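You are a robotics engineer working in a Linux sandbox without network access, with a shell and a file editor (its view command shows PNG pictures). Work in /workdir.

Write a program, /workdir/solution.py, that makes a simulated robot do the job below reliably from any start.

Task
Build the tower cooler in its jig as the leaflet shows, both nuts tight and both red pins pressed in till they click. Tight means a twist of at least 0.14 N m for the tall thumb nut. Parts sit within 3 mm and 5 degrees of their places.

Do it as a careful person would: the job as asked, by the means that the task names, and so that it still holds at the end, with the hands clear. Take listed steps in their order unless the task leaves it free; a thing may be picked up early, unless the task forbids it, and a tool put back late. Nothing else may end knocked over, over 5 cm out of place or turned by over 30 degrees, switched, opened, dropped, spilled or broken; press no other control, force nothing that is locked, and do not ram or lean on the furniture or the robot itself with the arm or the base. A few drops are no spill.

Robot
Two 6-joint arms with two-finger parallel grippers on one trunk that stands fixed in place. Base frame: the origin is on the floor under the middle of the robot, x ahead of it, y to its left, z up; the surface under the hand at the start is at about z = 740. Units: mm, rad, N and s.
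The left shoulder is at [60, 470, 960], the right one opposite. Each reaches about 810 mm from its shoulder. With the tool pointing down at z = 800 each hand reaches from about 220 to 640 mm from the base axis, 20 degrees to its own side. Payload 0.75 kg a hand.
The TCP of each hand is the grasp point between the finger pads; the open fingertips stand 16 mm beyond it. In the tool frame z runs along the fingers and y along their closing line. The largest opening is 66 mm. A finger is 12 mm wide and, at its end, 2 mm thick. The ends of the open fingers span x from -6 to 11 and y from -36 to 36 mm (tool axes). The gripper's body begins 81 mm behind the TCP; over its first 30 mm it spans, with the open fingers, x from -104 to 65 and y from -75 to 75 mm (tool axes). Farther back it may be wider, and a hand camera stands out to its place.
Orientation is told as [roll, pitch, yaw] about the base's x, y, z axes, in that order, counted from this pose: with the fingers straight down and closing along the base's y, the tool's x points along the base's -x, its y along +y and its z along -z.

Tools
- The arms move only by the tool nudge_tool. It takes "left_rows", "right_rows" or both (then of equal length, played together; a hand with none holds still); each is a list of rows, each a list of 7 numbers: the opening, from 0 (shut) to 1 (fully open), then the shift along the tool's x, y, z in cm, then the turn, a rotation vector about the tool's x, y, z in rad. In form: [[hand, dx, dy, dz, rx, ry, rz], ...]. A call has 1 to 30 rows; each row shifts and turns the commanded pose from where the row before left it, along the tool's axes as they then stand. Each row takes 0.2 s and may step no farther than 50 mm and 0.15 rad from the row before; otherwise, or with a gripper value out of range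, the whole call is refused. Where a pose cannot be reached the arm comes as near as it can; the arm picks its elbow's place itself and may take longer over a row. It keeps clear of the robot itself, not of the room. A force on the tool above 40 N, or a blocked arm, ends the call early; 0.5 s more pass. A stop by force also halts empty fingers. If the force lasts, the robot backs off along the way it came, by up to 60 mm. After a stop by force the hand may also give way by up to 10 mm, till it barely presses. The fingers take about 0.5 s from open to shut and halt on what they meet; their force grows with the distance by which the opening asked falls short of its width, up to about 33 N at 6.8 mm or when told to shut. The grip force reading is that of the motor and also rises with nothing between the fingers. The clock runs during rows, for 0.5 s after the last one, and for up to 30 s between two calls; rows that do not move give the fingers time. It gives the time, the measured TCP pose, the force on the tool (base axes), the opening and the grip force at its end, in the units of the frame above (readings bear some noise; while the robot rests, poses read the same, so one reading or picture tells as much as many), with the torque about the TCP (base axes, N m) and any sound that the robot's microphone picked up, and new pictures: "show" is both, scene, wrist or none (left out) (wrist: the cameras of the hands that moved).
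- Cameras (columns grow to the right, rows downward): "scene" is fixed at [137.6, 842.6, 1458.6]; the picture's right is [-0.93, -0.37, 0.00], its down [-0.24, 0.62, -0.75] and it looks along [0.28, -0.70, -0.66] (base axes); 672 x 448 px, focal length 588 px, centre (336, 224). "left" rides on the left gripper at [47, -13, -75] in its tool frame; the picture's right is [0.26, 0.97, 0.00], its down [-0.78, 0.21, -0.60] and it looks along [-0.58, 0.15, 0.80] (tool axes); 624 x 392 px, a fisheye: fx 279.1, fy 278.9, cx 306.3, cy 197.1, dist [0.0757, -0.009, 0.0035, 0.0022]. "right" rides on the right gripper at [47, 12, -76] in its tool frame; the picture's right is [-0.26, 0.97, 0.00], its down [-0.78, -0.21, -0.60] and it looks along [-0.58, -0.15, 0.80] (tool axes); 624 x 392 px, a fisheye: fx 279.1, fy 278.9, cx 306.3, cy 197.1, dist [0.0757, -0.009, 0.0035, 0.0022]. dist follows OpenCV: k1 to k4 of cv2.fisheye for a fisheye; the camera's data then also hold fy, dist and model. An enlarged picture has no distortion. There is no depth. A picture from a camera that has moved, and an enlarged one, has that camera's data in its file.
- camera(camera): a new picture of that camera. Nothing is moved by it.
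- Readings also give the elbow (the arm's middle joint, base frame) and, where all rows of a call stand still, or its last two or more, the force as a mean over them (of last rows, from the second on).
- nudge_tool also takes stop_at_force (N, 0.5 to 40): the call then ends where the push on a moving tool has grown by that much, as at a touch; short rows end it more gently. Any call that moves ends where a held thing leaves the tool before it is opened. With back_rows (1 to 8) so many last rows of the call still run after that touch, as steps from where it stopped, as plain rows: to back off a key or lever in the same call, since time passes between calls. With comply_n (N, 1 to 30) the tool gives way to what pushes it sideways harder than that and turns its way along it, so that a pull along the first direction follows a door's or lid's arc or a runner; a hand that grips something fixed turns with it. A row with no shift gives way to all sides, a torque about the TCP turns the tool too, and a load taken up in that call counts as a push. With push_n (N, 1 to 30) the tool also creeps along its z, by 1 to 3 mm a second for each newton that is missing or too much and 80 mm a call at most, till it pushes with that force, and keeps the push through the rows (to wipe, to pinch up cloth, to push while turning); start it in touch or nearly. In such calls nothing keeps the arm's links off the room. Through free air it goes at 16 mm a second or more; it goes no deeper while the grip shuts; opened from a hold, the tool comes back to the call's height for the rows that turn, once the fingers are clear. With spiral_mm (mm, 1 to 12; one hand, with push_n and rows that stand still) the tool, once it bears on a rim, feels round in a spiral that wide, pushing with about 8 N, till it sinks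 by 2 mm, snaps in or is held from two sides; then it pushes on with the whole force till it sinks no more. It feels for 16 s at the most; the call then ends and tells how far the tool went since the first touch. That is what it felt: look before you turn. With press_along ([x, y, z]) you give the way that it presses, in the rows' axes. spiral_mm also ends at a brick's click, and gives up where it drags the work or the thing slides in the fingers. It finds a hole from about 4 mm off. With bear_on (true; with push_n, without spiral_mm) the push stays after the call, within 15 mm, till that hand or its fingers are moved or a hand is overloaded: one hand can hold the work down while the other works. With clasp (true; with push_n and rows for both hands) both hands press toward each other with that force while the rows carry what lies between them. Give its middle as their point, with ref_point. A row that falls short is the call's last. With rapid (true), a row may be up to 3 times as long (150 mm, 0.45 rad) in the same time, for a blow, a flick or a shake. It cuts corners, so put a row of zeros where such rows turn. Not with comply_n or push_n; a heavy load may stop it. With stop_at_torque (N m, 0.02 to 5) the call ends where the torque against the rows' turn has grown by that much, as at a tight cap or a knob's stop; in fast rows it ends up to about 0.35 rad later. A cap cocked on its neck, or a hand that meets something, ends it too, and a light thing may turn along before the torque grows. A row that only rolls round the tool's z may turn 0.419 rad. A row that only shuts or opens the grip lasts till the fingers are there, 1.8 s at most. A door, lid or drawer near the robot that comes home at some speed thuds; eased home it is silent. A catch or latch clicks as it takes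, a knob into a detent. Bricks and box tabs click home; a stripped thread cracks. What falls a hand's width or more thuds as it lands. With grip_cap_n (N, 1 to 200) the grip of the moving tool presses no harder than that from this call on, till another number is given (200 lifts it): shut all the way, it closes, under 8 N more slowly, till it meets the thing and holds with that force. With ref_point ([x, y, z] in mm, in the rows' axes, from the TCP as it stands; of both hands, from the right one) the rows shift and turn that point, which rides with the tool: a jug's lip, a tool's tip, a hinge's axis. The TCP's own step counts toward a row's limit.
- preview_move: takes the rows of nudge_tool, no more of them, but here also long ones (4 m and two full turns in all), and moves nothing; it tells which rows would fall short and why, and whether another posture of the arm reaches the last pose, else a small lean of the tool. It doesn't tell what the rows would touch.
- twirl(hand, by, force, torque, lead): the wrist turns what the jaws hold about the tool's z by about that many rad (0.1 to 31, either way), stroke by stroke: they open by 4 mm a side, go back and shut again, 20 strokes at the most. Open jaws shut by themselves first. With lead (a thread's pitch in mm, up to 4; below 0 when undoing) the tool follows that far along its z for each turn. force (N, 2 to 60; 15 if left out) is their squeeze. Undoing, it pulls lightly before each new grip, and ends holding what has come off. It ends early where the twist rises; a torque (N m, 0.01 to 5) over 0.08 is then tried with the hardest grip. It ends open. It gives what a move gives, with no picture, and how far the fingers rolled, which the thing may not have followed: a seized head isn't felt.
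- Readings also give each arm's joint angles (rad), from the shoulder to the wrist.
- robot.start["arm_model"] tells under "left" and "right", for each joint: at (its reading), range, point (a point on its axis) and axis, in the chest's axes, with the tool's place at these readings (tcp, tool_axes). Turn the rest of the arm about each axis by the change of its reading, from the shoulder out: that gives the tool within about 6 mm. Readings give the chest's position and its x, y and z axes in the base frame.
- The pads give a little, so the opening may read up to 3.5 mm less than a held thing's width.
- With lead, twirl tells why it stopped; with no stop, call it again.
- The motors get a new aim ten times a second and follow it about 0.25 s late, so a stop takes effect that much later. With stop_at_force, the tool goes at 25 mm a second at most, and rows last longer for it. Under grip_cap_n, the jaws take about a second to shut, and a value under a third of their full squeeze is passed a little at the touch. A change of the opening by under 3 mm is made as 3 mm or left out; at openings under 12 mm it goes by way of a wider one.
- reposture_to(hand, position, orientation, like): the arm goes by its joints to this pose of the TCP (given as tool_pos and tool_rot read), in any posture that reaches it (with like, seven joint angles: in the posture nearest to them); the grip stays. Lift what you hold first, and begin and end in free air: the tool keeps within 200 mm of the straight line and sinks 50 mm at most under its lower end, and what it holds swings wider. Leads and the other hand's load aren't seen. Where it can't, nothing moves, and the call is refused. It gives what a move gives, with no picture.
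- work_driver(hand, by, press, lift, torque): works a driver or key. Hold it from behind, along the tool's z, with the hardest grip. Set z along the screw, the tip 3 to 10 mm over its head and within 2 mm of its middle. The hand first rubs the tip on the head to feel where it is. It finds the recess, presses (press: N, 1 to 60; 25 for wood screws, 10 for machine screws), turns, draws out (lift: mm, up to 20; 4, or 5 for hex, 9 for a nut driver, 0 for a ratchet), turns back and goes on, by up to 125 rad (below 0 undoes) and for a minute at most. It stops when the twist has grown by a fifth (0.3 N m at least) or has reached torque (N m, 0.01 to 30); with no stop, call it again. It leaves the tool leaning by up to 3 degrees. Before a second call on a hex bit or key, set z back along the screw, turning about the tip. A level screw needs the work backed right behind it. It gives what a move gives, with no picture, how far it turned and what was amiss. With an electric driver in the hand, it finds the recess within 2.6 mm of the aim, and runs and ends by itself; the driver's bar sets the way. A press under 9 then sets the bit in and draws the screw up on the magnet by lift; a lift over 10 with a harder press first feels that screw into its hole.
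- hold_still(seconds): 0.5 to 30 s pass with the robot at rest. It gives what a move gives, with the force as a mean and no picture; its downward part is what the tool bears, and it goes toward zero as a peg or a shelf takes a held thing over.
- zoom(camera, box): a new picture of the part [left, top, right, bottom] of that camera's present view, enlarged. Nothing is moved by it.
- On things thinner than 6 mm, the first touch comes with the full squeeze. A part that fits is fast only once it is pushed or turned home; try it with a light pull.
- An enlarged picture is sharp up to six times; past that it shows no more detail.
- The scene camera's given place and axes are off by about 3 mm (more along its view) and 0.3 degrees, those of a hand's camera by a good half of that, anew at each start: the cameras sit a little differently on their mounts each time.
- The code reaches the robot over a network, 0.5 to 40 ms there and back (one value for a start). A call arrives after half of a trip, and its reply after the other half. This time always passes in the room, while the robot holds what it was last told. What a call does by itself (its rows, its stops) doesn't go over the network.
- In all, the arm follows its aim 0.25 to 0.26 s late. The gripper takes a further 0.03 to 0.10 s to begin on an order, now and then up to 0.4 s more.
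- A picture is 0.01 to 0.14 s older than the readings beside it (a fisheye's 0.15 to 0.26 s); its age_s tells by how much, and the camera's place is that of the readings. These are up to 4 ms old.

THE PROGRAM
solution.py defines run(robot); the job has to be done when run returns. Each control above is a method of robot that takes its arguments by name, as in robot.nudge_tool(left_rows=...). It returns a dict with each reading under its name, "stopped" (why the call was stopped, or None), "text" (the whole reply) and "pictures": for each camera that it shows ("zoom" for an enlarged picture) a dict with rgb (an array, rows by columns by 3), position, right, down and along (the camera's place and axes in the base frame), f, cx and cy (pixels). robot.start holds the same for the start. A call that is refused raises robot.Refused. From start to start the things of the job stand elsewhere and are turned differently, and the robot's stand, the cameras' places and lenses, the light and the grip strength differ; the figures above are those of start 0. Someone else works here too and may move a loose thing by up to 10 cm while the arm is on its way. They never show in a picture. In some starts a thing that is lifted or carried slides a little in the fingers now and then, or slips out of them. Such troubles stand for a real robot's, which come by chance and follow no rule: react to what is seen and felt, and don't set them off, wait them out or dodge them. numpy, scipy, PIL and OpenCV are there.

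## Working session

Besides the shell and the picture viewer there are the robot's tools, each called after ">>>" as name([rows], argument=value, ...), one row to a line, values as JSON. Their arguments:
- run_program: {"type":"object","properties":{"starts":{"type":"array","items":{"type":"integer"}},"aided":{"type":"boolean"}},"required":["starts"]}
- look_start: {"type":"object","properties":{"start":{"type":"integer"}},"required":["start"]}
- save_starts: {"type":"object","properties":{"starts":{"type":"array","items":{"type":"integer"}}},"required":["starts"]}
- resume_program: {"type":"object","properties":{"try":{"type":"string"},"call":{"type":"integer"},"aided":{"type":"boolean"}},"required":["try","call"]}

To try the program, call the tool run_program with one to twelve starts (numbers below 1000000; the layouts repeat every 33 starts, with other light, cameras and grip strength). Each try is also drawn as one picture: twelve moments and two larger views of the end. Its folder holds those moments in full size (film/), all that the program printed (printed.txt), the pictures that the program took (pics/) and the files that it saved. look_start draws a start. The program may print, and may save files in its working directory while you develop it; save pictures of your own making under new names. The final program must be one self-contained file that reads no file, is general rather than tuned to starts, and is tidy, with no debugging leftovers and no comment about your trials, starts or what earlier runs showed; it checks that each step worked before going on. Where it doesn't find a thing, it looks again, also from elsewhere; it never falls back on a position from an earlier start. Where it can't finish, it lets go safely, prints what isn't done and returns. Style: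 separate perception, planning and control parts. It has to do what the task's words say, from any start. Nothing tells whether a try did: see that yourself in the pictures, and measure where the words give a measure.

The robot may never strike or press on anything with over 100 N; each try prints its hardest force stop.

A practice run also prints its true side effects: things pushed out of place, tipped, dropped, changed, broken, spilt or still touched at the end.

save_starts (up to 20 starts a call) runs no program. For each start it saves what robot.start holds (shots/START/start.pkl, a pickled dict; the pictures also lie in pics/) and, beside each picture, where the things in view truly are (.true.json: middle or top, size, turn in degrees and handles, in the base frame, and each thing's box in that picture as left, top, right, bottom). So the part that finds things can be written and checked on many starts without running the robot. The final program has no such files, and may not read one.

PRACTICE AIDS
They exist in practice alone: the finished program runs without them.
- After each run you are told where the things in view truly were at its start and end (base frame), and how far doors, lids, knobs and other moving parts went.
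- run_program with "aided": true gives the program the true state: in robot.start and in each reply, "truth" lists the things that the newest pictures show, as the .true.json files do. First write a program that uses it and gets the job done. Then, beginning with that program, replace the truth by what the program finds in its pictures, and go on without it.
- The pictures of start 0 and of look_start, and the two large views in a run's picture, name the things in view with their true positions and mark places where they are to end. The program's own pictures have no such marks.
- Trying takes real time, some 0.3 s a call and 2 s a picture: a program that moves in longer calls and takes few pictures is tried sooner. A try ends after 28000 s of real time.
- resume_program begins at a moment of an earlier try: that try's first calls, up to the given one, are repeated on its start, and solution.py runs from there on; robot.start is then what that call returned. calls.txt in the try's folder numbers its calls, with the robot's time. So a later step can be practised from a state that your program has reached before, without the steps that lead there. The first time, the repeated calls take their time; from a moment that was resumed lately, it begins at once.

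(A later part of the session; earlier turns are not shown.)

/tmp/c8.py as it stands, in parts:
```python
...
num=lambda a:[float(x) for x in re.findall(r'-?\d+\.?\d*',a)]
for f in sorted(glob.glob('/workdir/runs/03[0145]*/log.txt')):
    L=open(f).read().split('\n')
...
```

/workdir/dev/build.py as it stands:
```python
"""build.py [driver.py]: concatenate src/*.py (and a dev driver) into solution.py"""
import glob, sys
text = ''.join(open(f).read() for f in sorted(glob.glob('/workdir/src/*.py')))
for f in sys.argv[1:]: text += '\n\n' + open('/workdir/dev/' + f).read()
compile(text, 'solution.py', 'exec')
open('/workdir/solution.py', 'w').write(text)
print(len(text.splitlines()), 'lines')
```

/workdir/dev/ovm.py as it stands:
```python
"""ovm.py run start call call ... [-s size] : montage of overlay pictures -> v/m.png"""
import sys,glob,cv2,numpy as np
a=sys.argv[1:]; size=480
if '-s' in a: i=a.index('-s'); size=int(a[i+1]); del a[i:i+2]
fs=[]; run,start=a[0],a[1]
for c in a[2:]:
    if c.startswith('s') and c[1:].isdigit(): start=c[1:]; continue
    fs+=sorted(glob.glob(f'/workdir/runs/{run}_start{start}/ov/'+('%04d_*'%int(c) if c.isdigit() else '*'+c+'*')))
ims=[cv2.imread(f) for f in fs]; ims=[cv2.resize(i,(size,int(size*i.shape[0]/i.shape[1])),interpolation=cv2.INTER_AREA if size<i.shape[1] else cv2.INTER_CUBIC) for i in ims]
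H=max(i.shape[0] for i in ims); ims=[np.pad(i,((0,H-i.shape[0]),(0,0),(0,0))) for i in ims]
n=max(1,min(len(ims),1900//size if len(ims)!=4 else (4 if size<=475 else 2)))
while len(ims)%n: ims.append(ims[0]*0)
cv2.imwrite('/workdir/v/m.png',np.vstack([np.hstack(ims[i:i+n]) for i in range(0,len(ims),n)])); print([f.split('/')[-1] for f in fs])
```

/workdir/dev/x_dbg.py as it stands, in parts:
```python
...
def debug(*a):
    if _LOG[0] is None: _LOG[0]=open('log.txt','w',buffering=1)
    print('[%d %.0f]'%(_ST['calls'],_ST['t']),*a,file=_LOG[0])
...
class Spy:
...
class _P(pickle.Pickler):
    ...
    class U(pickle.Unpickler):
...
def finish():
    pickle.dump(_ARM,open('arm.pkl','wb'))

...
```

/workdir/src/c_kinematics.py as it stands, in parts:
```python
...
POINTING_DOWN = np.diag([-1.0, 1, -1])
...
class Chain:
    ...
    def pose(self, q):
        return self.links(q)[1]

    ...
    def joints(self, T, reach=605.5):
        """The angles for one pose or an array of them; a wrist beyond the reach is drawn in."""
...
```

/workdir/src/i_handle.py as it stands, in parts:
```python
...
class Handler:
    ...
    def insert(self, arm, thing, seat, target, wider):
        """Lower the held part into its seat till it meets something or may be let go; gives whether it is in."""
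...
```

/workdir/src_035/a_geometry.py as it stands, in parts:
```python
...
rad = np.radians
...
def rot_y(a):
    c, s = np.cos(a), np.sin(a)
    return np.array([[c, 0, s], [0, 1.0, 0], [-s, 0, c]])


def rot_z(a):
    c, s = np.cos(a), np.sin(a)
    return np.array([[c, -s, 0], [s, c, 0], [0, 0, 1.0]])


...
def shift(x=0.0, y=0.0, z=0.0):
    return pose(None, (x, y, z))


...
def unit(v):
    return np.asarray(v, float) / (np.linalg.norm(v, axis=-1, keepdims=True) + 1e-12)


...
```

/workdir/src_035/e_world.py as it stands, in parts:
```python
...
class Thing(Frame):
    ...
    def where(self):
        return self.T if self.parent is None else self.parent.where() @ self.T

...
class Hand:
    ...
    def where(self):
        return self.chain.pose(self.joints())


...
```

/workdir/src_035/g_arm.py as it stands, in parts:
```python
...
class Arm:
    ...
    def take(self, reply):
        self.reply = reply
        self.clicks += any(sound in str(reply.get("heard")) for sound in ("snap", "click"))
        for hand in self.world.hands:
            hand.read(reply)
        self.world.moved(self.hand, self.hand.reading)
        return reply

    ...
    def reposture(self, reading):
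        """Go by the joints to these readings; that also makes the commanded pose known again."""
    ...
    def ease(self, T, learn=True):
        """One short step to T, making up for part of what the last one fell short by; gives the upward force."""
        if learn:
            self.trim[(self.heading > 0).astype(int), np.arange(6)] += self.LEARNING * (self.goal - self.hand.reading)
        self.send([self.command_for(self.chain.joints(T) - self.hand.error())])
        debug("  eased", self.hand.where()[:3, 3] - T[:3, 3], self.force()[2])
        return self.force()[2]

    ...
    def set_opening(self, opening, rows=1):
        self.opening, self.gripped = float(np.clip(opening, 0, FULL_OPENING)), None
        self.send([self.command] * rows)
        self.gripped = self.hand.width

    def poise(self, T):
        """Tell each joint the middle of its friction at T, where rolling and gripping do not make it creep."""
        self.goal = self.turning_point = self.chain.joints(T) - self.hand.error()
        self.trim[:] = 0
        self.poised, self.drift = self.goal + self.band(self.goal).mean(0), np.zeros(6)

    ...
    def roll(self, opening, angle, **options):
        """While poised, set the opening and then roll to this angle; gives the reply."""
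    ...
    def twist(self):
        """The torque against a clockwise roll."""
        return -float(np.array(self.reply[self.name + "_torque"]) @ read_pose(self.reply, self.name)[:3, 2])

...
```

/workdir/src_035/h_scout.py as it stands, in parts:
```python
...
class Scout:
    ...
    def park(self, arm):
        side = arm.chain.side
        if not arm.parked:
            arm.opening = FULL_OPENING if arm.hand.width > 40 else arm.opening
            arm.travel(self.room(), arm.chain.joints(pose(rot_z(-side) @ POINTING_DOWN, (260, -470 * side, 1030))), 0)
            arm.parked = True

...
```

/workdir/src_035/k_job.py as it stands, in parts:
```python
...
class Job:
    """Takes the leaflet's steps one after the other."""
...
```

```bash
cd /workdir; sed -n '468,500p' runs/036_start115/log.txt | cut -c1-150; echo; awk '/stroke 31/{n++} n>=1' runs/036_start148/log.txt | grep "wrung\|twists\|TROUBLE\|stroke" | cut -c1-90 | awk 'NR<=14 || /twists|TROUBLE|stroke/' ; python3 dev/ovm.py 036 115 376 378 430 596 -s 475
```

```text
[395 573] wrung 6.24 25 0.073 20.9 17.6 [ 2.5 -3.8  1. ] False
[396 574]   centre [6.66 1.27 7.78] [-0.13  0.    0.01 -0.03 -0.04  0.  ] [ 0.14  1.71 -0.33  0.    0.59  0.05]
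[397 576] wrung 6.18 25 0.023 18.1 0.8 [ 0.8 -2.3 -1.1] False
[398 577]   centre [-1.5  -1.14 -1.58] [-0.1   0.   -0.14 -0.02  0.06  0.  ] [-0.    1.81  0.91  0.18 -0.34 -0.81]
[399 579] wrung 6.12 25 0.051 17.4 1.1 [ 4.4 -7.1  1. ] False
[400 580]   centre [2.79 0.   3.18] [-0.08  0.    0.15 -0.03 -0.16  0.  ] [ 0.03  1.65  0.3   0.13  0.08 -0.81]
[401 582] wrung 6.06 25 0.03 17.5 0.4 [ 5.5 -6.4 -0.8] False
[402 583]   centre [2.72 0.83 4.27] [-0.09  0.    0.54 -0.05 -0.56  0.  ] [ 0.13  1.52  0.03 -0.07  0.53 -0.11]
[403 585] wrung 6.0 25 0.057 17.6 1.4 [-5.4  2.5 -1.8] False
[404 586]   centre [ 1.11 -1.29 -0.21] [-0.05  0.    0.52 -0.03 -0.41  0.  ] [ 0.02  1.69  0.31 -0.14 -0.15 -0.5 ]
[405 587] wrung 5.94 25 0.033 17.9 1.1 [-1.7 -0.8 -0.5] False
[406 588]   centre [-0.2   0.68  0.23] [-0.07  0.    0.54 -0.04 -0.47  0.  ] [ 0.08  1.64  0.33  0.09  0.12 -0.41]
[407 590] wrung 5.88 25 0.03 18.1 0.1 [-1.  -0.3  0.9] False
[408 591]   centre [-1.65  0.3  -2.15] [-0.09  0.    0.34 -0.04 -0.29  0.  ] [ 0.12  1.71  0.69 -0.03 -0.28 -0.35]
[409 593] wrung 5.83 25 0.089 17.4 0.3 [ 5.6 -6.4  1.9] False
[410 594]   centre [-2.71 -0.88 -1.46] [-0.07  0.    0.2  -0.03 -0.34  0.  ] [ 0.07  1.66  0.86 -0.14  0.02 -0.14]
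[411 596] wrung 5.77 25 0.016 17.5 1.3 [-4.9  1.4 -0.6] False
[412 597]   centre [-1.71 -0.25 -1.41] [-0.07  0.    0.07 -0.03 -0.28  0.  ] [ 0.07  1.51  1.31 -0.02 -0.46 -0.61]
[413 598] wrung 5.71 25 0.082 17.6 0.5 [ 2.1 -3.4 -0.3] False
[414 600]   centre [2.95 0.67 4.07] [-0.07  0.    0.45 -0.04 -0.63  0.  ] [ 0.08  1.36  0.51  0.03  0.22 -0.6 ]
[415 601] wrung 5.65 25 0.06 17.9 0.8 [ 4.  -5.  -0.8] False
[416 603]   centre [-1.2   0.66 -1.5 ] [-0.1   0.    0.31 -0.04 -0.51  0.  ] [ 0.15  1.64  0.79 -0.01 -0.1  -0.39]
[417 604] wrung 5.59 25 0.073 18.1 0.6 [ 0.8 -1.6  0. ] False
[418 606]   centre [ 1.88 -0.39  2.02] [-0.08  0.    0.5  -0.04 -0.65  0.  ] [ 0.09  1.46  0.52 -0.15  0.09 -0.37]
[419 608] wrung 5.53 25 0.074 17.4 0.3 [-3.9  0.8 -2. ] False
[420 609]   centre [-1.02  0.37 -1.22] [-0.09  0.    0.39 -0.04 -0.55  0.  ] [ 0.16  1.59  0.78 -0.14 -0.1  -0.57]
[421 610] wrung 5.47 25 -0.001 17.6 0.3 [-5.6  2.6 -1.1] False
[422 611]   centre [-0.36 -0.39 -0.13] [-0.08  0.    0.37 -0.04 -0.57  0.  ] [ 0.12  1.36  1.17 -0.17 -0.36 -0.51]
[423 613] wrung 5.41 25 0.101 17.9 0.6 [-6.9  3.3 -0.7] False
[424 614]   centre [0.54 0.62 1.49] [-0.1   0.    0.51 -0.05 -0.76  0.  ] [ 0.18  1.05  1.49 -0.16 -0.49 -0.11]
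[425 616] wrung 5.35 25 0.017 18.2 0.9 [-9.1  4.7 -0.3] False
[426 617]   centre [2.61 0.07 2.75] [-0.09  0.    0.77 -0.06 -0.94  0.  ] [ 0.08  1.12  0.91  0.03 -0.19 -0.58]
[427 618] wrung 5.29 25 0.146 0.0 25.0 [ 2.4 -9.8  2.4] False

[434 647] stroke 31 597 -0.5 3.0655896816813883
[447 666] wrung 6.3 25 0.273 21.1 19.8 [-1.5 -0.1  0.1] False
[449 669] wrung 6.24 25 0.294 21.1 19.7 [ 2.9 -2.8 -3.3] False
[451 672] wrung 6.18 25 0.161 21.6 20.4 [-3.8  3.7 -2.1] False
[453 674] wrung 6.12 4 0.052 20.6 33.1 [-5.4  3.7  0.3] False
[454 675] wrung 6.11 4 0.162 20.6 32.8 [-3.9  2.3  0.4] False
[455 676] wrung 6.1 4 0.241 20.8 33.1 [ 1.4 -1.8 -1.1] False
[457 679] wrung 6.09 25 0.117 21.6 21.1 [ 2.6 -3.   1.9] False
[459 682] wrung 6.03 25 0.232 21.3 19.5 [-7.4  5.  -0.6] False
[461 685] wrung 5.98 4 0.075 21.0 32.4 [-7.7  6.2  0.3] False
[462 686] wrung 5.97 4 0.117 21.0 32.6 [ 4.5 -3.1  0.4] False
[463 686] wrung 5.96 4 0.188 21.1 33.2 [ 3.4 -4.4  1.6] False
[465 689] wrung 5.95 25 0.279 21.4 22.5 [-3.6  2.7  0.1] False
[467 692] wrung 5.89 25 0.201 21.4 20.6 [ 3.5 -4.   2.1] False
[502 739] twists 5.09 0.15 [0.19 0.05 0.08 0.02 0.27 0.04 0.15 0.23]
[508 755] stroke 31 597 -0.5 3.0655896816813883
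[534 787] twists 2.44 0.15 [0.22 0.28 0.07]
['0376_seated1.jpg', '0378_pick2.jpg', '0430_pick3.jpg', '0596_scan3.jpg']
```

View /workdir/v/m.png

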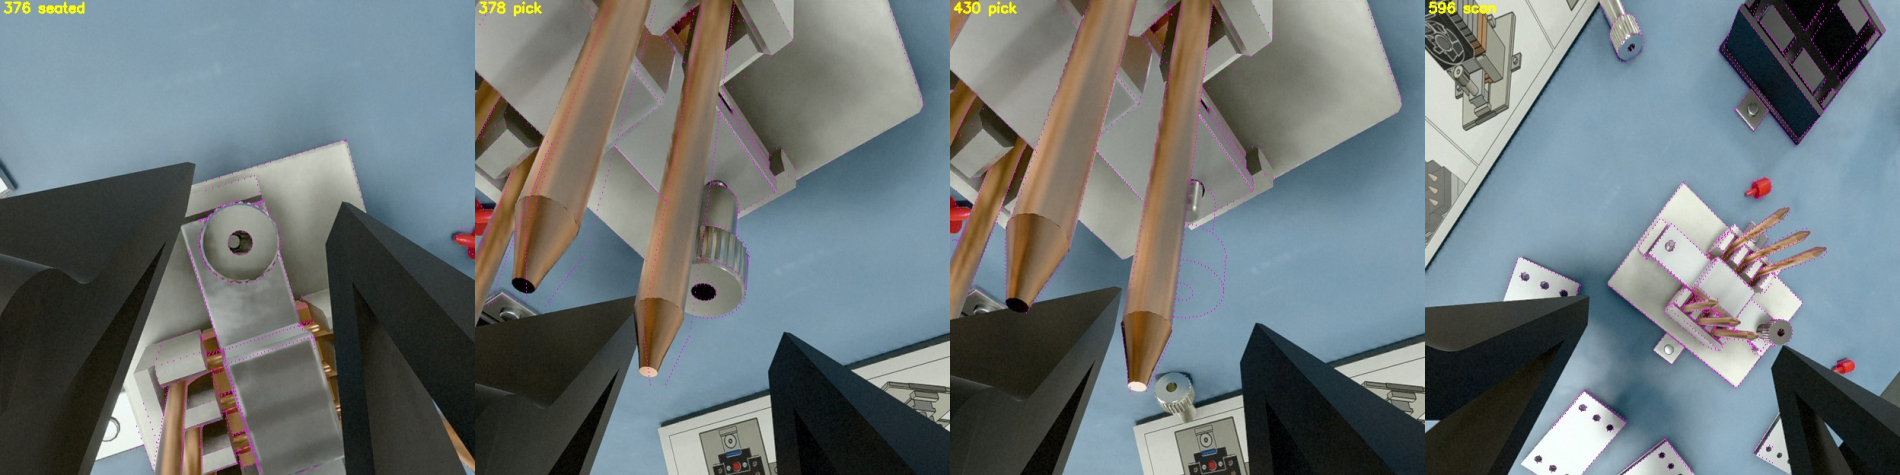

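```bash
cd /workdir; cat > dev/x_roll.py <<'E'
def run(robot):
    robot=Spy(robot); job=Job(robot); arm=job.arms[0]; ch=arm.chain
    for a in job.arms: a.reposture(a.hand.reading)
    job.scout.park(job.arms[1])
    u=unit(np.array([505.,-466,0])); side=np.arctan2(u[1],u[0])
    R=rot_z(side)@rot_y(rad(-26))@POINTING_DOWN
    for span in (597,587):
        w=ch.shoulder+np.r_[u[:2]*np.sqrt(span**2-110**2),110]
        T=min((pose(R@rot_z(r),w+200*R[:,2]) for r in rad([0,180])),key=lambda T:abs(ch.joints(T)[5]))
        debug('span',ch.span(T),T[:3,3],np.degrees(ch.joints(T)))
        arm.reposture(ch.joints(T)); arm.opening=28.
        for mode in ('rows','stop','joints','joints+grip'):
            arm.reposture(ch.joints(shift(z=20)@T))
            for back in (11,6,2,0): arm.ease(T@shift(z=-back))
            arm.poise(T); Z=[]
            for k in range(12):
                ang=(-1)**k*rad(12.5); t0=arm.reply['t']
                if mode=='rows': arm.roll(28.,ang)
                elif mode=='stop': arm.roll(28. if k%2 else 17.5,ang,stop_at_torque=1.0)
                else:
                    if mode!='joints': arm.set_opening(28. if k%2 else 17.5)
                    command=arm.poised+(0,0,0,0,0,ch.side*ang); U=ch.pose(command)
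                    turn = Rotation.from_matrix(U[:3, :3] @ POINTING_DOWN).as_euler("xyz")
                    arm.take(robot.reposture_to(hand=arm.name, position=U[:3, 3].tolist(), orientation=turn.tolist(), like=np.insert(command, 2, 0).tolist())); arm.command=command
                    arm.goal=arm.turning_point=np.r_[arm.goal[:5],command[5]]
                d=arm.hand.where()[:3,3]-T[:3,3]; Z.append(d)
                debug(mode,d,np.degrees(arm.hand.reading-arm.command),round(arm.reply['t']-t0,1),round(arm.twist(),3))
            print(span,mode,'mean',np.round(np.mean(Z[1:],0),1),'ptp',np.round(np.ptp(Z[1:],axis=0),1))
    finish()
E
python3 dev/build.py x_dbg.py x_roll.py
```

```text
3264 lines
```

>>> run_program(starts=[115,148])

```text
start 115: the program ran to its end; ended at 161 s after 165 calls; force stops 0; side effects: none; picture: runs/037_start115/film.png
truly, at the start (base frame, mm): grooved base middle [377.0, -148.0, 755.0], turned -25.0 degrees; u-shaped heat pipe middle [543.0, -200.0, 799.0], turned -90.0 degrees; u-shaped heat pipe middle [581.0, -200.0, 799.0], turned -90.0 degrees; u-shaped heat pipe middle [617.0, -200.0, 799.0], turned -90.0 degrees; clamp bridge middle [406.0, 19.0, 758.0], turned -3.0 degrees; copper fin pack middle [596.0, 316.0, 744.0], turned 86.0 degrees; copper fin pack middle [341.0, 206.0, 744.0], turned -164.0 degrees; aluminium fin pack middle [342.0, 52.0, 744.0], turned 96.0 degrees; aluminium fin pack middle [620.0, 120.0, 744.0], turned 105.0 degrees; aluminium fin pack middle [699.0, 381.0, 744.0], turned 161.0 degrees; aluminium fin pack middle [528.0, 192.0, 744.0], turned -94.0 degrees; aluminium fin pack middle [443.0, 192.0, 744.0], turned 74.0 degrees; top cover middle [407.0, 360.0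, 748.0], turned -179.0 degrees; clip-on fan middle [459.0, -280.0, 781.0], turned 115.0 degrees; clip-on fan middle [475.0, -376.0, 781.0], turned -47.0 degrees; tall thumb nut middle [361.0, -511.0, 751.0], turned -17.0 degrees
truly, at the end (base frame, mm): grooved base middle [377.0, -148.0, 755.0], turned -25.0 degrees; u-shaped heat pipe middle [543.0, -200.0, 799.0], turned -90.0 degrees; u-shaped heat pipe middle [581.0, -200.0, 799.0], turned -90.0 degrees; u-shaped heat pipe middle [617.0, -200.0, 799.0], turned -90.0 degrees; clamp bridge middle [406.0, 19.0, 758.0], turned -3.0 degrees; copper fin pack middle [596.0, 316.0, 744.0], turned 86.0 degrees; copper fin pack middle [341.0, 206.0, 744.0], turned -164.0 degrees; aluminium fin pack middle [342.0, 52.0, 744.0], turned 96.0 degrees; aluminium fin pack middle [620.0, 120.0, 744.0], turned 105.0 degrees; aluminium fin pack middle [699.0, 381.0, 744.0], turned 161.0 degrees; aluminium fin pack middle [528.0, 192.0, 744.0], turned -94.0 degrees; aluminium fin pack middle [443.0, 192.0, 744.0], turned 74.0 degrees; top cover middle [407.0, 360.0, 748.0], turned -179.0 degrees; clip-on fan middle [459.0, -280.0, 781.0], turned 115.0 degrees; clip-on fan middle [475.0, -376.0, 781.0], turned -47.0 degrees; tall thumb nut middle [361.0, -511.0, 751.0], turned -17.0 degrees
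597 rows mean [-0.1  0.2  0.6] ptp [ 1.5  1.5 13.7]
597 stop mean [0.1 0.4 1.7] ptp [ 2.   1.6 12.9]
597 joints mean [-0.6  1.2 -9. ] ptp [1.  1.5 7.1]
597 joints+grip mean [-0.7  0.8 -7.7] ptp [ 1.3  0.9 11.1]
587 rows mean [-1.1  0.5 -5.4] ptp [1.2 0.8 3.7]
587 stop mean [0.2 0.3 1.5] ptp [1.5 1.6 5.4]
587 joints mean [-0.3  0.9 -3.6] ptp [1.2 1.1 3. ]
587 joints+grip mean [0.2 0.5 0.3] ptp [1.2 1.4 5.6]

start 148: the program ran to its end; ended at 165 s after 165 calls; force stops 0; side effects: none; picture: runs/037_start148/film.png
truly, at the start (base frame, mm): grooved base middle [377.0, -148.0, 755.0], turned -25.0 degrees; u-shaped heat pipe middle [543.0, -200.0, 799.0], turned -90.0 degrees; u-shaped heat pipe middle [581.0, -200.0, 799.0], turned -90.0 degrees; u-shaped heat pipe middle [617.0, -200.0, 799.0], turned -90.0 degrees; clamp bridge middle [406.0, 19.0, 758.0], turned -3.0 degrees; copper fin pack middle [596.0, 316.0, 744.0], turned 86.0 degrees; copper fin pack middle [341.0, 206.0, 744.0], turned -164.0 degrees; aluminium fin pack middle [342.0, 52.0, 744.0], turned 96.0 degrees; aluminium fin pack middle [620.0, 120.0, 744.0], turned 105.0 degrees; aluminium fin pack middle [699.0, 381.0, 744.0], turned 161.0 degrees; aluminium fin pack middle [528.0, 192.0, 744.0], turned -94.0 degrees; aluminium fin pack middle [443.0, 191.0, 744.0], turned 74.0 degrees; top cover middle [407.0, 360.0, 748.0], turned -179.0 degrees; clip-on fan middle [459.0, -280.0, 781.0], turned 115.0 degrees; clip-on fan middle [475.0, -376.0, 781.0], turned -47.0 degrees; tall thumb nut middle [361.0, -511.0, 751.0], turned -17.0 degrees
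truly, at the end (base frame, mm): grooved base middle [377.0, -148.0, 755.0], turned -25.0 degrees; u-shaped heat pipe middle [543.0, -200.0, 799.0], turned -90.0 degrees; u-shaped heat pipe middle [581.0, -200.0, 799.0], turned -90.0 degrees; u-shaped heat pipe middle [617.0, -200.0, 799.0], turned -90.0 degrees; clamp bridge middle [406.0, 19.0, 758.0], turned -3.0 degrees; copper fin pack middle [596.0, 316.0, 744.0], turned 86.0 degrees; copper fin pack middle [341.0, 206.0, 744.0], turned -164.0 degrees; aluminium fin pack middle [342.0, 52.0, 744.0], turned 96.0 degrees; aluminium fin pack middle [620.0, 120.0, 744.0], turned 105.0 degrees; aluminium fin pack middle [699.0, 381.0, 744.0], turned 161.0 degrees; aluminium fin pack middle [528.0, 192.0, 744.0], turned -94.0 degrees; aluminium fin pack middle [443.0, 191.0, 744.0], turned 74.0 degrees; top cover middle [407.0, 360.0, 748.0], turned -179.0 degrees; clip-on fan middle [459.0, -280.0, 781.0], turned 115.0 degrees; clip-on fan middle [475.0, -376.0, 781.0], turned -47.0 degrees; tall thumb nut middle [361.0, -511.0, 751.0], turned -17.0 degrees
597 rows mean [-0.2 -0.4  2.8] ptp [0.8 1.  8. ]
597 stop mean [-0.6  0.2 -3.7] ptp [1.1 1.6 4. ]
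597 joints mean [-0.6  0.2 -2.9] ptp [0.9 1.1 7.9]
597 joints+grip mean [-0.8  0.6 -5.9] ptp [1.1 1.4 5.6]
587 rows mean [0.2 0.6 1.8] ptp [1.5 1.9 3.8]
587 stop mean [-0.1  0.3 -0.6] ptp [1.2 1.1 2.5]
587 joints mean [0.  0.3 0.6] ptp [1.5 1.1 4.7]
587 joints+grip mean [-0.  -0.3  2.5] ptp [1.  0.6 3.6]
```

```bash
cd /workdir; grep -v eased runs/037_start115/log.txt | sed -n 1,50p | cut -c1-120
```

```text
[3 4] span 596.9999999999991 [555.67  12.61 890.24] [42.7  58.31 31.02 -0.   64.66  0.  ]
[10 11] rows [-0.67  0.99 -3.94] [-0.03  1.97  0.86  0.03 -0.12  0.34] 0.9 0.017
[11 12] rows [-0.27  0.69 -3.64] [ 0.    1.88  1.04 -0.12 -0.42 -0.37] 0.9 -0.002
[12 13] rows [ 0.03 -0.11  2.56] [-0.02  1.8   0.09  0.08  0.3   0.39] 1.0 0.026
[13 14] rows [ 0.13  0.69 -0.64] [-0.    1.78  0.71 -0.19 -0.15 -0.42] 0.9 -0.013
[14 15] rows [ 0.23  0.59 -1.14] [-0.03  1.82  0.71 -0.09 -0.22  0.33] 0.9 -0.028
[15 16] rows [-0.47 -0.01 -1.04] [ 0.01  1.93  0.47  0.08  0.02 -0.61] 0.9 0.017
[16 17] rows [-1.07  0.79 -4.94] [ 0.01  1.83  1.33  0.01 -0.49  0.65] 0.9 0.01
[17 18] rows [ 0.03 -0.11  4.26] [ 0.02  1.62  0.15 -0.07  0.31 -0.47] 0.9 0.01
[18 18] rows [-0.37  0.09  0.46] [ 0.    1.74  0.58  0.04 -0.01  0.41] 0.9 -0.017
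[19 20] rows [ 0.43 -0.71  8.76] [ 0.03  1.68 -0.76 -0.02  0.93 -0.1 ] 1.2 0.021
[20 21] rows [-0.17  0.29  1.66] [ 0.03  1.53  0.79 -0.13 -0.15  0.15] 1.1 0.033
[21 22] rows [0.03 0.49 0.06] [-0.02  1.79  0.54 -0.06 -0.01 -0.59] 0.9 0.029
[27 27] stop [-0.27  1.29 -6.04] [-0.05  1.81  1.6  -0.05 -0.83  0.47] 1.2 0.016
[28 28] stop [-0.67  1.09 -3.34] [-0.02  1.8   1.09 -0.04 -0.26 -0.73] 1.3 -0.011
[29 29] stop [-0.67  0.89 -3.14] [-0.05  1.85  0.95  0.13 -0.19  0.39] 1.3 0.012
[30 31] stop [ 0.03  0.49 -0.34] [-0.03  1.62  1.   -0.02 -0.39 -0.26] 1.6 -0.031
[31 32] stop [-0.87  0.69 -3.84] [-0.03  1.62  1.58  0.14 -0.72  0.21] 1.3 -0.021
[32 33] stop [-0.47  1.19  0.86] [-0.06  1.61  0.71  0.06  0.16 -0.67] 1.3 -0.011
[33 35] stop [ 0.13  1.09 -0.94] [-0.04  1.62  1.07 -0.13 -0.35  0.54] 1.5 0.011
[34 36] stop [-0.27  0.09  2.66] [-0.05  1.56  0.54  0.23  0.06 -0.86] 1.3 -0.026
[35 38] stop [ 1.13 -0.41  4.66] [-0.06  1.66  0.09  0.07  0.03  0.39] 1.4 0.029
[36 39] stop [ 1.03 -0.01  7.36] [-0.05  1.5  -0.11 -0.03  0.39 -0.48] 1.3 -0.024
[37 40] stop [ 1.03 -0.11  9.06] [-0.05  1.55 -0.52  0.    0.74  0.42] 1.1 -0.013
[38 41] stop [ 1.03 -0.41  5.66] [-0.09  1.79 -0.38  0.2   0.46 -0.7 ] 1.1 -0.025
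[44 46] joints [ 0.13  0.59 -6.64] [-0.08  2.75 -0.22  0.13  0.35  0.14] 0.8 0.016
[45 47] joints [-0.67  1.99 -8.14] [-0.08  2.6   0.26 -0.01  0.43 -0.32] 1.1 0.005
[46 48] joints [-0.27  0.69 -8.84] [-0.07  2.77  0.15  0.16  0.1   0.12] 1.0 -0.017
[47 49] joints [ -0.67   1.39 -11.34] [-0.06  2.64  0.83  0.04 -0.29 -0.48] 1.0 -0.026
[48 50] joints [ -0.67   1.69 -12.94] [-0.01  2.69  1.01 -0.22 -0.43  0.62] 1.1 0.031
[49 51] joints [-0.47  1.49 -9.64] [-0.02  2.66  0.46 -0.16  0.05 -0.53] 1.0 -0.012
[50 52] joints [ -0.77   1.69 -12.84] [-0.06  2.69  0.98  0.01 -0.38  0.31] 1.0 0.014
[51 53] joints [-0.07  0.69 -8.04] [-0.05  2.68  0.18  0.03  0.05 -0.23] 1.1 -0.015
[52 54] joints [-0.27  1.29 -8.24] [-0.04  2.52  0.52 -0.11 -0.04  0.63] 1.0 0.074
[53 55] joints [-0.57  0.59 -5.84] [-0.01  2.49  0.15  0.03  0.26 -0.62] 1.0 -0.049
[54 56] joints [-0.77  0.49 -6.54] [0.   2.44 0.38 0.04 0.08 0.45] 1.0 -0.016
[55 57] joints [-1.07  0.79 -6.14] [-0.    2.4   0.34  0.05  0.26 -0.61] 1.1 -0.014
[62 62] joints+grip [ -0.37   0.59 -10.84] [-0.01  3.47 -0.97 -0.02  0.89  0.31] 1.8 0.031
[64 64] joints+grip [ -0.97   1.29 -14.04] [-0.    3.04  0.49 -0.08 -0.07 -0.57] 1.9 -0.008
[66 66] joints+grip [ -1.17   0.99 -13.04] [-0.01  2.92  0.54  0.07 -0.09  0.38] 2.0 0.014
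[68 68] joints+grip [ -1.47   1.09 -13.74] [-0.02  2.83  0.85  0.12 -0.28 -0.56] 1.7 -0.001
[70 70] joints+grip [-0.37  0.69 -5.24] [-0.04  2.51 -0.01  0.05  0.38  0.31] 2.0 0.044
[72 72] joints+grip [-0.57  0.69 -6.34] [ 0.01  2.43  0.37 -0.08  0.09 -0.24] 1.9 0.014
[74 74] joints+grip [-0.47  0.49 -2.94] [-0.04  2.38 -0.16  0.14  0.57  0.28] 2.0 -0.005
[76 76] joints+grip [-0.37  0.59 -4.44] [-0.01  2.47 -0.08 -0.01  0.44 -0.56] 2.0 -0.044
[78 78] joints+grip [ -1.27   1.19 -10.34] [ 0.01  2.47  0.97 -0.03 -0.26  0.45] 1.9 0.008
[80 80] joints+grip [-0.17  0.49 -5.24] [-0.01  2.39  0.27 -0.04  0.07 -0.56] 1.9 -0.025
[82 82] joints+grip [-0.37  0.59 -4.94] [-0.01  2.12  0.78 -0.03 -0.26  0.39] 2.0 0.031
[84 84] joints+grip [-0.87  0.39 -4.64] [-0.01  2.22  0.47  0.12  0.08 -0.77] 1.9 -0.032
[84 84] span 586.9999999999991 [548.19  19.52 890.24] [42.7  53.67 40.04 -0.   60.29  0.  ]
```

```bash
cd /workdir; sed -n '662,718p' runs/036_start115/log.txt | cut -c1-150; cat /tmp/a.py | head -20; python3 /tmp/a.py 036_start115:392:398 | cut -c1-200; ls runs/036_start115/ov | awk '$0>"0595" && $0<"0660"' | tr '\n' ' '
```

```text
[596 836] blob [258.  33.] 346 thumb nut 0.67 0.69 [ 707. -102.]
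[596 836] DRAG thumb nut [691.65 -96.74 751.01] right [-67.61 -18.12   0.  ] 44.0
[599 852] blob [332. 327.] 324 thumb nut 0.29 0.53 [ 704. -106.]
[599 852] second opinion 0.52 None
[599 852] pick fit thumb nut 0.52 391 [ 0.   0.3 -0.5 -0.   0.   0. ]
[600 854]   eased [-0.14 -0.66 -0.88] 0.9
[601 854]   eased [ 0.52 -0.47 -1.82] 1.8
[602 855]   eased [1.87 0.4  3.96] 1.2
[603 856]   eased [ 1.75 -0.67  2.34] 1.1
[604 856]   eased [ 1.14 -1.06  1.42] 1.1
[605 857]   eased [ 1.31 -0.94  3.72] 2.2
[606 858]   eased [ 1.59 -0.74  6.52] 3.9
[607 861] wiped [-74.57 -20.75  -9.06] [ 4.8  2.5 -1.6]
[611 867] blob [420. 291.] 456 thumb nut 0.65 0.67 [ 703. -101.]
[611 867] DRAG thumb nut [688.34 -94.53 750.99] right [-90.   0.   0.] 48.0
[613 879] blob [348. 327.] 314 thumb nut 0.22 0.51 [ 699. -102.]
[613 879] second opinion 0.51 None
[613 879] pick fit thumb nut 0.51 396 [ 0.  -0.9  1.3  1.8  0.1  0. ]
[614 881]   eased [-2.34  0.37 -2.38] 2.6
[615 882]   eased [-3.13 -0.52 -2.22] 1.8
[616 882]   eased [-1.31  0.11 -1.73] 2.1
[617 883]   eased [-1.02  1.56 -0.35] 1.6
[618 884]   eased [-0.64  1.76  0.54] 1.4
[619 884]   eased [0.53 1.87 3.35] 3.8
[620 885]   eased [2.01 1.59 6.45] 5.5
[621 889] wiped [-95.15  -1.32  -7.68] [ 4.   3.3 -3. ]
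[625 895] blob [424. 224.] 440 thumb nut 0.63 0.69 [ 701. -106.]
[625 895] DRAG thumb nut [ 687.6  -100.95  749.99] right [-100.    0.    0.] 44.0
[627 916] blob [327. 323.] 478 thumb nut 0.51 0.59 [ 702. -108.]
[627 916] second opinion 0.59 (0.59, np.float64(0.0), 0)
[627 916] pick fit thumb nut 0.59 372 [-0.1 -0.9 -0.3  1.2 -0.  -0.2]
[628 917]   eased [-2.02 -2.89 -2.57] 2.2
[629 918]   eased [-2.14 -2.9  -2.98] 0.8
[630 919]   eased [ 0.56 -0.36 -0.65] 1.8
[631 920]   eased [-0.36  0.24  0.05] 1.6
[632 920]   eased [1.   0.87 4.28] 0.2
[633 921]   eased [0.49 0.87 2.78] 3.2
[634 922]   eased [0.09 0.57 2.38] 3.7
[635 922]   eased [0.88 0.97 5.18] 4.5
[636 926] wiped [-108.68    1.45   -9.82] [ 5.   1.6 -3.4]
[640 933] blob [235. 174.] 367 thumb nut 0.42 0.64 [ 691. -106.]
[640 933] DRAG thumb nut [682.69 -92.45 750.  ] right [-67.61  18.12   0.  ] 44.0
[642 950] blob [328. 323.] 488 thumb nut 0.48 0.58 [ 691. -106.]
[642 950] second opinion 0.59 (0.58, np.float64(0.0), 0)
[642 950] pick fit thumb nut 0.59 367 [-0.1 -0.4 -0.4 -0.2 -0.1  0. ]
[643 952]   eased [-1.19 -0.52 -3.67] 2.3
[644 953]   eased [-1.63 -0.8  -3.69] 2.1
[645 953]   eased [-0.08  0.3  -2.4 ] 1.6
[646 954]   eased [ 0.68 -0.53 -1.37] 2.4
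[647 955]   eased [ 1.93 -0.46  1.64] 1.1
[648 956]   eased [ 2.2  -0.33  4.05] 0.6
[649 956]   eased [ 2.07 -0.09  5.77] 2.6
[650 957]   eased [ 1.37 -0.8   3.84] 2.0
[651 960] wiped [-76.64  16.52 -11.62] [ 5.1  4.7 -1.9]
[655 966] blob [434. 340.] 449 thumb nut 0.72 0.72 [702. -93.]
[655 966] TROUBLE Misplaced('the thumb nut seems to be out of reach') 
[659 989] blob [318. 323.] 766 thumb nut 0.67 0.74 [701. -95.]
import pickle, numpy as np, sys
np.set_printoptions(precision=2,suppress=True,linewidth=220)
def show(run,a,b):
    for n,name,cmd,goal,rd,head,trail,F,T,load in pickle.load(open(f'/workdir/runs/{run}/arm.pkl','rb')):
        if a<=n<=b: print(n,name[0],'cmd-rd',np.degrees(cmd-rd),'trail',np.degrees(trail),'goal-rd',np.degrees(goal-rd),head.astype(int),F)
    print(np.degrees(rd))
for a in sys.argv[1:]:
    r,x,y=a.split(':'); show(r,int(x),int(y))
392 l cmd-rd [-0.13 -1.89 -1.   -0.01  0.43  0.53] trail [ 0.12 -0.42 -0.6  -0.1   0.12  0.15] goal-rd [-0.02  0.05 -0.08 -0.    0.26  0.53] [ 1  1 -1 -1  1  1] [5.9, -5.1, -0.1]
393 l cmd-rd [-0.35 -1.93 -0.29 -0.02 -0.22 -0.85] trail [ 0.12 -0.42 -0.6  -0.1   0.12  0.15] goal-rd [-0.23  0.01  0.66 -0.01 -0.5  -0.85] [ 1  1 -1 -1  1  1] [2.1, -2.9, 0.5]
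394 l cmd-rd [-0.12 -2.03 -0.92  0.01  0.48  0.59] trail [ 0.12 -0.42 -0.6  -0.1   0.12  0.15] goal-rd [ 0.   -0.08  0.04  0.02  0.21  0.59] [ 1  1 -1 -1  1  1] [5.0, -3.7, -0.8]
395 l cmd-rd [-0.16 -1.82 -0.03 -0.25 -0.35 -0.5 ] trail [ 0.12 -0.42 -0.6  -0.1   0.12  0.15] goal-rd [-0.04  0.13  1.02 -0.25 -0.8  -0.5 ] [ 1  1 -1 -1  1  1] [2.5, -3.8, 1.0]
396 l cmd-rd [-0.14 -1.71  0.33 -0.   -0.59 -0.05] trail [ 0.12 -0.42 -0.6  -0.1   0.12  0.15] goal-rd [-0.01  0.23  1.39  0.   -1.04 -0.05] [ 1  1 -1 -1  1  1] [-2.4, 2.4, 0.5]
397 l cmd-rd [-0.28 -2.07 -0.47 -0.08  0.2  -0.33] trail [ 0.12 -0.42 -0.6  -0.1   0.12  0.15] goal-rd [-0.16 -0.13 -0.12 -0.05  0.28 -0.33] [ 1  1 -1 -1  1  1] [0.8, -2.3, -1.1]
398 l cmd-rd [ 0.   -1.81 -0.91 -0.18  0.34  0.81] trail [ 0.12 -0.42 -0.6  -0.1   0.12  0.15] goal-rd [ 0.13  0.13 -0.57 -0.15  0.41  0.81] [ 1  1 -1 -1  1  1] [5.8, -5.1, -0.5]
[ -1.39 -30.65 123.74   1.6   87.52  55.32]
0596_scan3.jpg 0599_pick4.jpg 0611_scan5.jpg 0613_pick6.jpg 0625_scan7.jpg 0627_pick8.jpg 0640_scan9.jpg 0642_pick0.jpg 0655_scan1.jpg 0659_scan2.jpg 
```

```bash
cd /workdir; n=$(grep -n "TROUBLE" runs/036_start145/log.txt | head -1 | cut -d: -f1); sed -n "$((n-14)),$((n+10))p" runs/036_start145/log.txt | cut -c1-200; for s in 99 148; do echo; n=$(grep -n "TROUBLE" runs/036_start$s/log.txt | head -1 | cut -d: -f1); sed -n "$((n-12)),$((n+4))p" runs/036_start$s/log.txt | cut -c1-160; done; python3 /tmp/c8.py >/dev/null; sed -i 's/03\[0145\]/036/' /tmp/c8.py; python3 /tmp/c8.py | cut -c1-170
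```

```text
[286 393] wrung 1.87 4 0.032 20.9 24.2 [ 3.7 -6.2  5.8] False
[287 394] wrung 1.86 4 0.061 20.9 24.0 [-1.5  0.3 -0.5] False
[288 394] wrung 1.85 4 0.023 20.9 24.1 [-2.9  2.9 -0.9] False
[289 396]   centre [0.45 1.54 0.48] [-0.07  0.    0.77 -0.03 -0.74  0.  ] [-0.02  1.16  0.32 -0.02 -0.11 -0.61]
[290 400] wrung 1.84 120 0.034 20.9 24.1 [-2.3  0.9  0.2] False
[291 402]   centre [-0.25 -0.21  0.45] [-0.08  0.    0.81 -0.04 -0.8   0.  ] [ 0.05  1.16  0.3   0.04  0.14 -0.41]
[292 405] wrung 1.52 120 0.035 20.9 23.6 [ 1.  -1.8  0.2] False
[293 407]   centre [-1.26  1.92  3.23] [-0.09  0.    1.06 -0.04 -0.9   0.  ] [ 0.11  1.19 -0.36 -0.06  0.39 -0.45]
[294 410] wrung 1.2 120 0.019 20.5 23.7 [-3.8  4.5  0.3] False
[295 412]   centre [-0.35  0.88  0.08] [-0.09  0.    1.07 -0.04 -0.81  0.  ] [ 0.09  1.14  0.11 -0.06 -0.1  -0.77]
[296 415] wrung 0.89 120 0.079 20.9 23.3 [-0.6 -1.8  1.3] False
[297 418]   centre [ 0.6  -0.65 -0.6 ] [-0.08  0.    1.02 -0.04 -0.84  0.  ] [ 0.02  1.25  0.03  0.04  0.29 -0.87]
[298 422] EXTRA nudge_tool {'stopped in row 12 (left hand)': 'the force on the tool passed its limit at 52 N (the readings are from after the stop); the commanded pose is now the measured one'}
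[298 422] STOPPED nudge_tool stopped in row 12 (left hand): the force on the tool passed its limit at 52 N (the readings are from after the stop); the commanded pose is now the measured one
[299 422] TROUBLE Mishap('the left arm was stopped: stopped in row 12 (left hand): the force on the tool passed its limit at 52 N (the readings are from after the stop); the commanded pose is now the 
[302 425] jig fit 0.55 154 [455.22   1.07 739.91]
[302 425] seated fit 0.0 0 [0.  0.  6.3 0.  0.  0. ]
[304 429] jig fit 0.64 500 [455.27   1.06 739.9 ]
[304 429] seated fit 0.72 144 [ 0.4 -1.1 -1.7  0.   1.1  1.6]
[306 433] jig fit 0.66 500 [455.14   1.19 739.9 ]
[306 433] seated fit 0.75 145 [ 0.5 -0.1 -1.8 -0.2  0.9 -0.5]
[306 433] stroke 25.5 580 2 23.91703377288768
[306 433] screw left 165.0 0.8917069508371848
[309 444] jig fit 0.57 251 [455.07   1.26 739.89]
[309 444] pick fit thumb nut 0.6 229 [ 0.1 -0.2  0.   0.3 -0.2  0.1]

[314 442] blob [306. 319.] 418 thumb nut 0.58 0.6 [ 356. -121.]
[314 442] second opinion 0.6 (0.6, np.float64(0.0), 0)
[314 442] pick fit thumb nut 0.6 392 [ 0.1 -0.5  0.1  0.4  0.1  0. ]
[316 444]   eased [ 1.6   1.76 -0.37] 0.6
[317 445]   eased [-1.51  1.47 -0.29] 1.8
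[318 445]   eased [-1.34 -0.39 -0.53] 2.1
[319 446]   eased [-0.14 -0.45  0.  ] 3.4
[320 447] gripped 20.5 28.6 [ 0.8  0.6  1.4 -0.1  0.3 -0. ]
[321 449] EXTRA nudge_tool {'stopped in row 2 (left hand)': 'the held thing left the tool; the commanded pose is now the measured one'}
[321 449] STOPPED nudge_tool stopped in row 2 (left hand): the held thing left the tool; the commanded pose is now the measured one
[322 449] EXTRA reposture_to {'stopped (left hand)': 'the held thing left the tool; the commanded pose is now the measured one'}
[322 449] STOPPED reposture_to stopped (left hand): the held thing left the tool; the commanded pose is now the measured one
[322 449] TROUBLE Mishap('the thumb nut slipped out of the left hand') 
[327 460] blob [314. 333.] 594 thumb nut 0.84 0.84 [ 352. -129.]
[327 460] MOVE thumb nut [ 352.11 -113.04  750.  ] left direct 4.0 lean 39.0 40.0
[330 469] blob [306. 342.] 367 thumb nut 0.42 0.51 [ 353. -125.]
[330 469] second opinion 0.51 (0.51, np.float64(0.0), 0)

[203 228] CHECKPOINT 5 call 203 cpu 32 wall 393
[203 228] MOVE thumb nut [ 365.27 -509.35  751.  ] right direct 8.1 lean 29.0 65.0
[207 242] blob [306. 318.] 478 thumb nut 0.4 0.4 [ 382. -515.]
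[207 242] second opinion 0.59 (0.4, np.float64(3.0), 3)
[207 242] pick fit thumb nut 0.59 381 [ 0.  -0.1 -1.8  0.7 -0.  -0. ]
[209 244]   eased [0.8  0.71 1.63] 2.0
[210 244]   eased [0.02 0.86 1.02] 1.6
[211 245]   eased [1.18 0.47 0.28] 1.3
[212 246]   eased [ 0.34  0.43 -0.26] 1.7
[213 247] gripped 20.5 32.8 [ 0.5 -0.8  0.3  0.3  0.1 -0.2]
[215 251] EXTRA nudge_tool {'heard': 'thud', 'stopped in row 10 (right hand)': 'the held thing left the tool; the commanded pose is now the measured one'}
[215 251] STOPPED nudge_tool stopped in row 10 (right hand): the held thing left the tool; the commanded pose is now the measured one
[216 252] TROUBLE Mishap('the thumb nut slipped out of the right hand') 
[226 268] examined [ 408.29 -388.51  779.78] [(thumb nut, np.float64(0.06), array([ 468.55, -380.43,  750.  ]), array([0.85, 0.49, 0.19]))]
[245 325] blob [544. 136.] 272 thumb nut 0.39 0.71 [ 525. -614.]
[248 333] jig fit 0.69 500 [508.97   3.59 740.12]
[248 333] seated fit 0.7 456 [ 0.   0.6  0.   0.9  0.5 -0.2]
036 102 L lean  0 fit 0.67 eased r  0.1 t -0.5 z  2.0 F 4.5 n6 (-0.5,-0.1,16.8)6 (-0.3,0.0,16.5)12 (-1.1,0.2,12.3)10 snap 2
036 102 L lean  0 fit 0.67 eased r  0.3 t -0.6 z  1.4 F 6.1 n6 (0.2,-0.3,15.7)14 (-1.4,0.1,13.6)7 (-0.9,0.3,11.5)16 snap 2
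036 133 R lean  0 fit 0.67 eased r  0.3 t  0.7 z  1.9 F 5.6 n6 (0.3,0.6,16.8)9 (0.3,0.5,16.7)13 (-0.8,0.4,12.4)13 snap 2
036 135 L lean  0 fit 0.73 eased r  1.2 t -0.9 z  2.0 F 6.5 n6 (1.5,-1.1,16.7)14 (-0.0,-0.9,14.0)8 snap 1
036 135 L lean  0 fit 0.75 eased r  0.9 t  0.3 z  1.7 F10.5 n6 (0.2,0.4,16.4)12 (-0.3,0.7,16.1)14 (-1.3,0.5,12.4)10 snap 2
036 133 R lean  4 fit 0.70 eased r  0.7 t  0.6 z  1.6 F12.4 n6 (1.2,0.5,15.4)8 (0.5,0.6,12.7)8 snap 1
036  99 L lean 12 fit 0.75 eased r  0.7 t -0.2 z  1.5 F 4.4 n6 (1.7,0.3,15.9)13 (-0.9,0.3,12.3)10 snap 1
036 105 R lean 16 fit 0.83 eased r  0.2 t -0.4 z  3.6 F 4.9 n6 (-0.1,-0.4,18.9)10 (-2.7,-0.1,16.4)11 (-3.3,0.1,14.4)16 snap 2
036 137 R lean 16 fit 0.78 eased r  1.2 t  0.3 z  1.7 F11.0 n6 (-1.0,0.7,16.2)10 (-2.6,0.6,15.5)11 (-3.7,0.5,12.6)12 snap 3
036 138 R lean 16 fit 0.82 eased r  0.3 t -0.1 z  1.2 F 9.1 n6 (-2.4,0.9,12.2)10 snap 0
036 142 R lean 16 fit 0.79 eased r  1.4 t -0.5 z  5.0 F 7.4 n7 (-2.0,-0.5,16.5)5 (-2.7,0.0,15.7)10 (-1.2,0.3,11.9)11 snap 2
036 145 L lean 16 fit 0.77 eased r  2.4 t  0.8 z  4.1 F12.7 n7 (-1.7,1.3,15.2)7 (-3.1,0.6,12.4)9 snap 1
036 137 R lean 20 fit 0.80 eased r  0.9 t -1.4 z  0.2 F 9.9 n5 (-1.6,-0.2,17.9)11 (-2.8,0.3,16.6)11 (-5.0,0.3,14.4)13 snap 4
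036 145 R lean 20 fit 0.85 eased r  1.5 t -0.6 z  5.6 F 6.5 n7 (-1.6,-0.2,16.9)12 (-3.5,0.1,16.1)9 (-4.8,-0.2,12.8)13 snap 3
036 105 R lean 24 fit 0.87 eased r  1.8 t -1.0 z  1.8 F 7.0 n5 (-1.3,-1.0,19.2)12 (-4.7,-0.8,15.4)13 snap 1
036 138 R lean 24 fit 0.85 eased r  2.2 t  0.1 z  5.1 F 7.6 n7 (-2.3,0.7,15.8)7 (-5.0,0.7,12.7)14 (-5.1,0.6,12.8)15 snap 3
036 142 L lean 24 fit 0.72 eased r  2.3 t -1.1 z  3.7 F 6.5 n6 (-3.5,-1.0,17.9)11 (-4.4,-0.9,15.6)10 (-4.5,-0.4,14.8)16 snap 2
036 148 R lean 24 fit 0.87 eased r  0.8 t -0.3 z  2.3 F 6.1 n6 (-1.9,1.2,16.7)10 (-4.9,0.5,12.9)12 snap 1
036 148 R lean 32 fit 0.89 eased r  2.0 t  0.4 z  6.8 F 5.4 n7 (-4.9,1.2,17.1)10 (-7.1,0.6,15.1)12 (-8.4,0.3,13.7)14 snap 5
```

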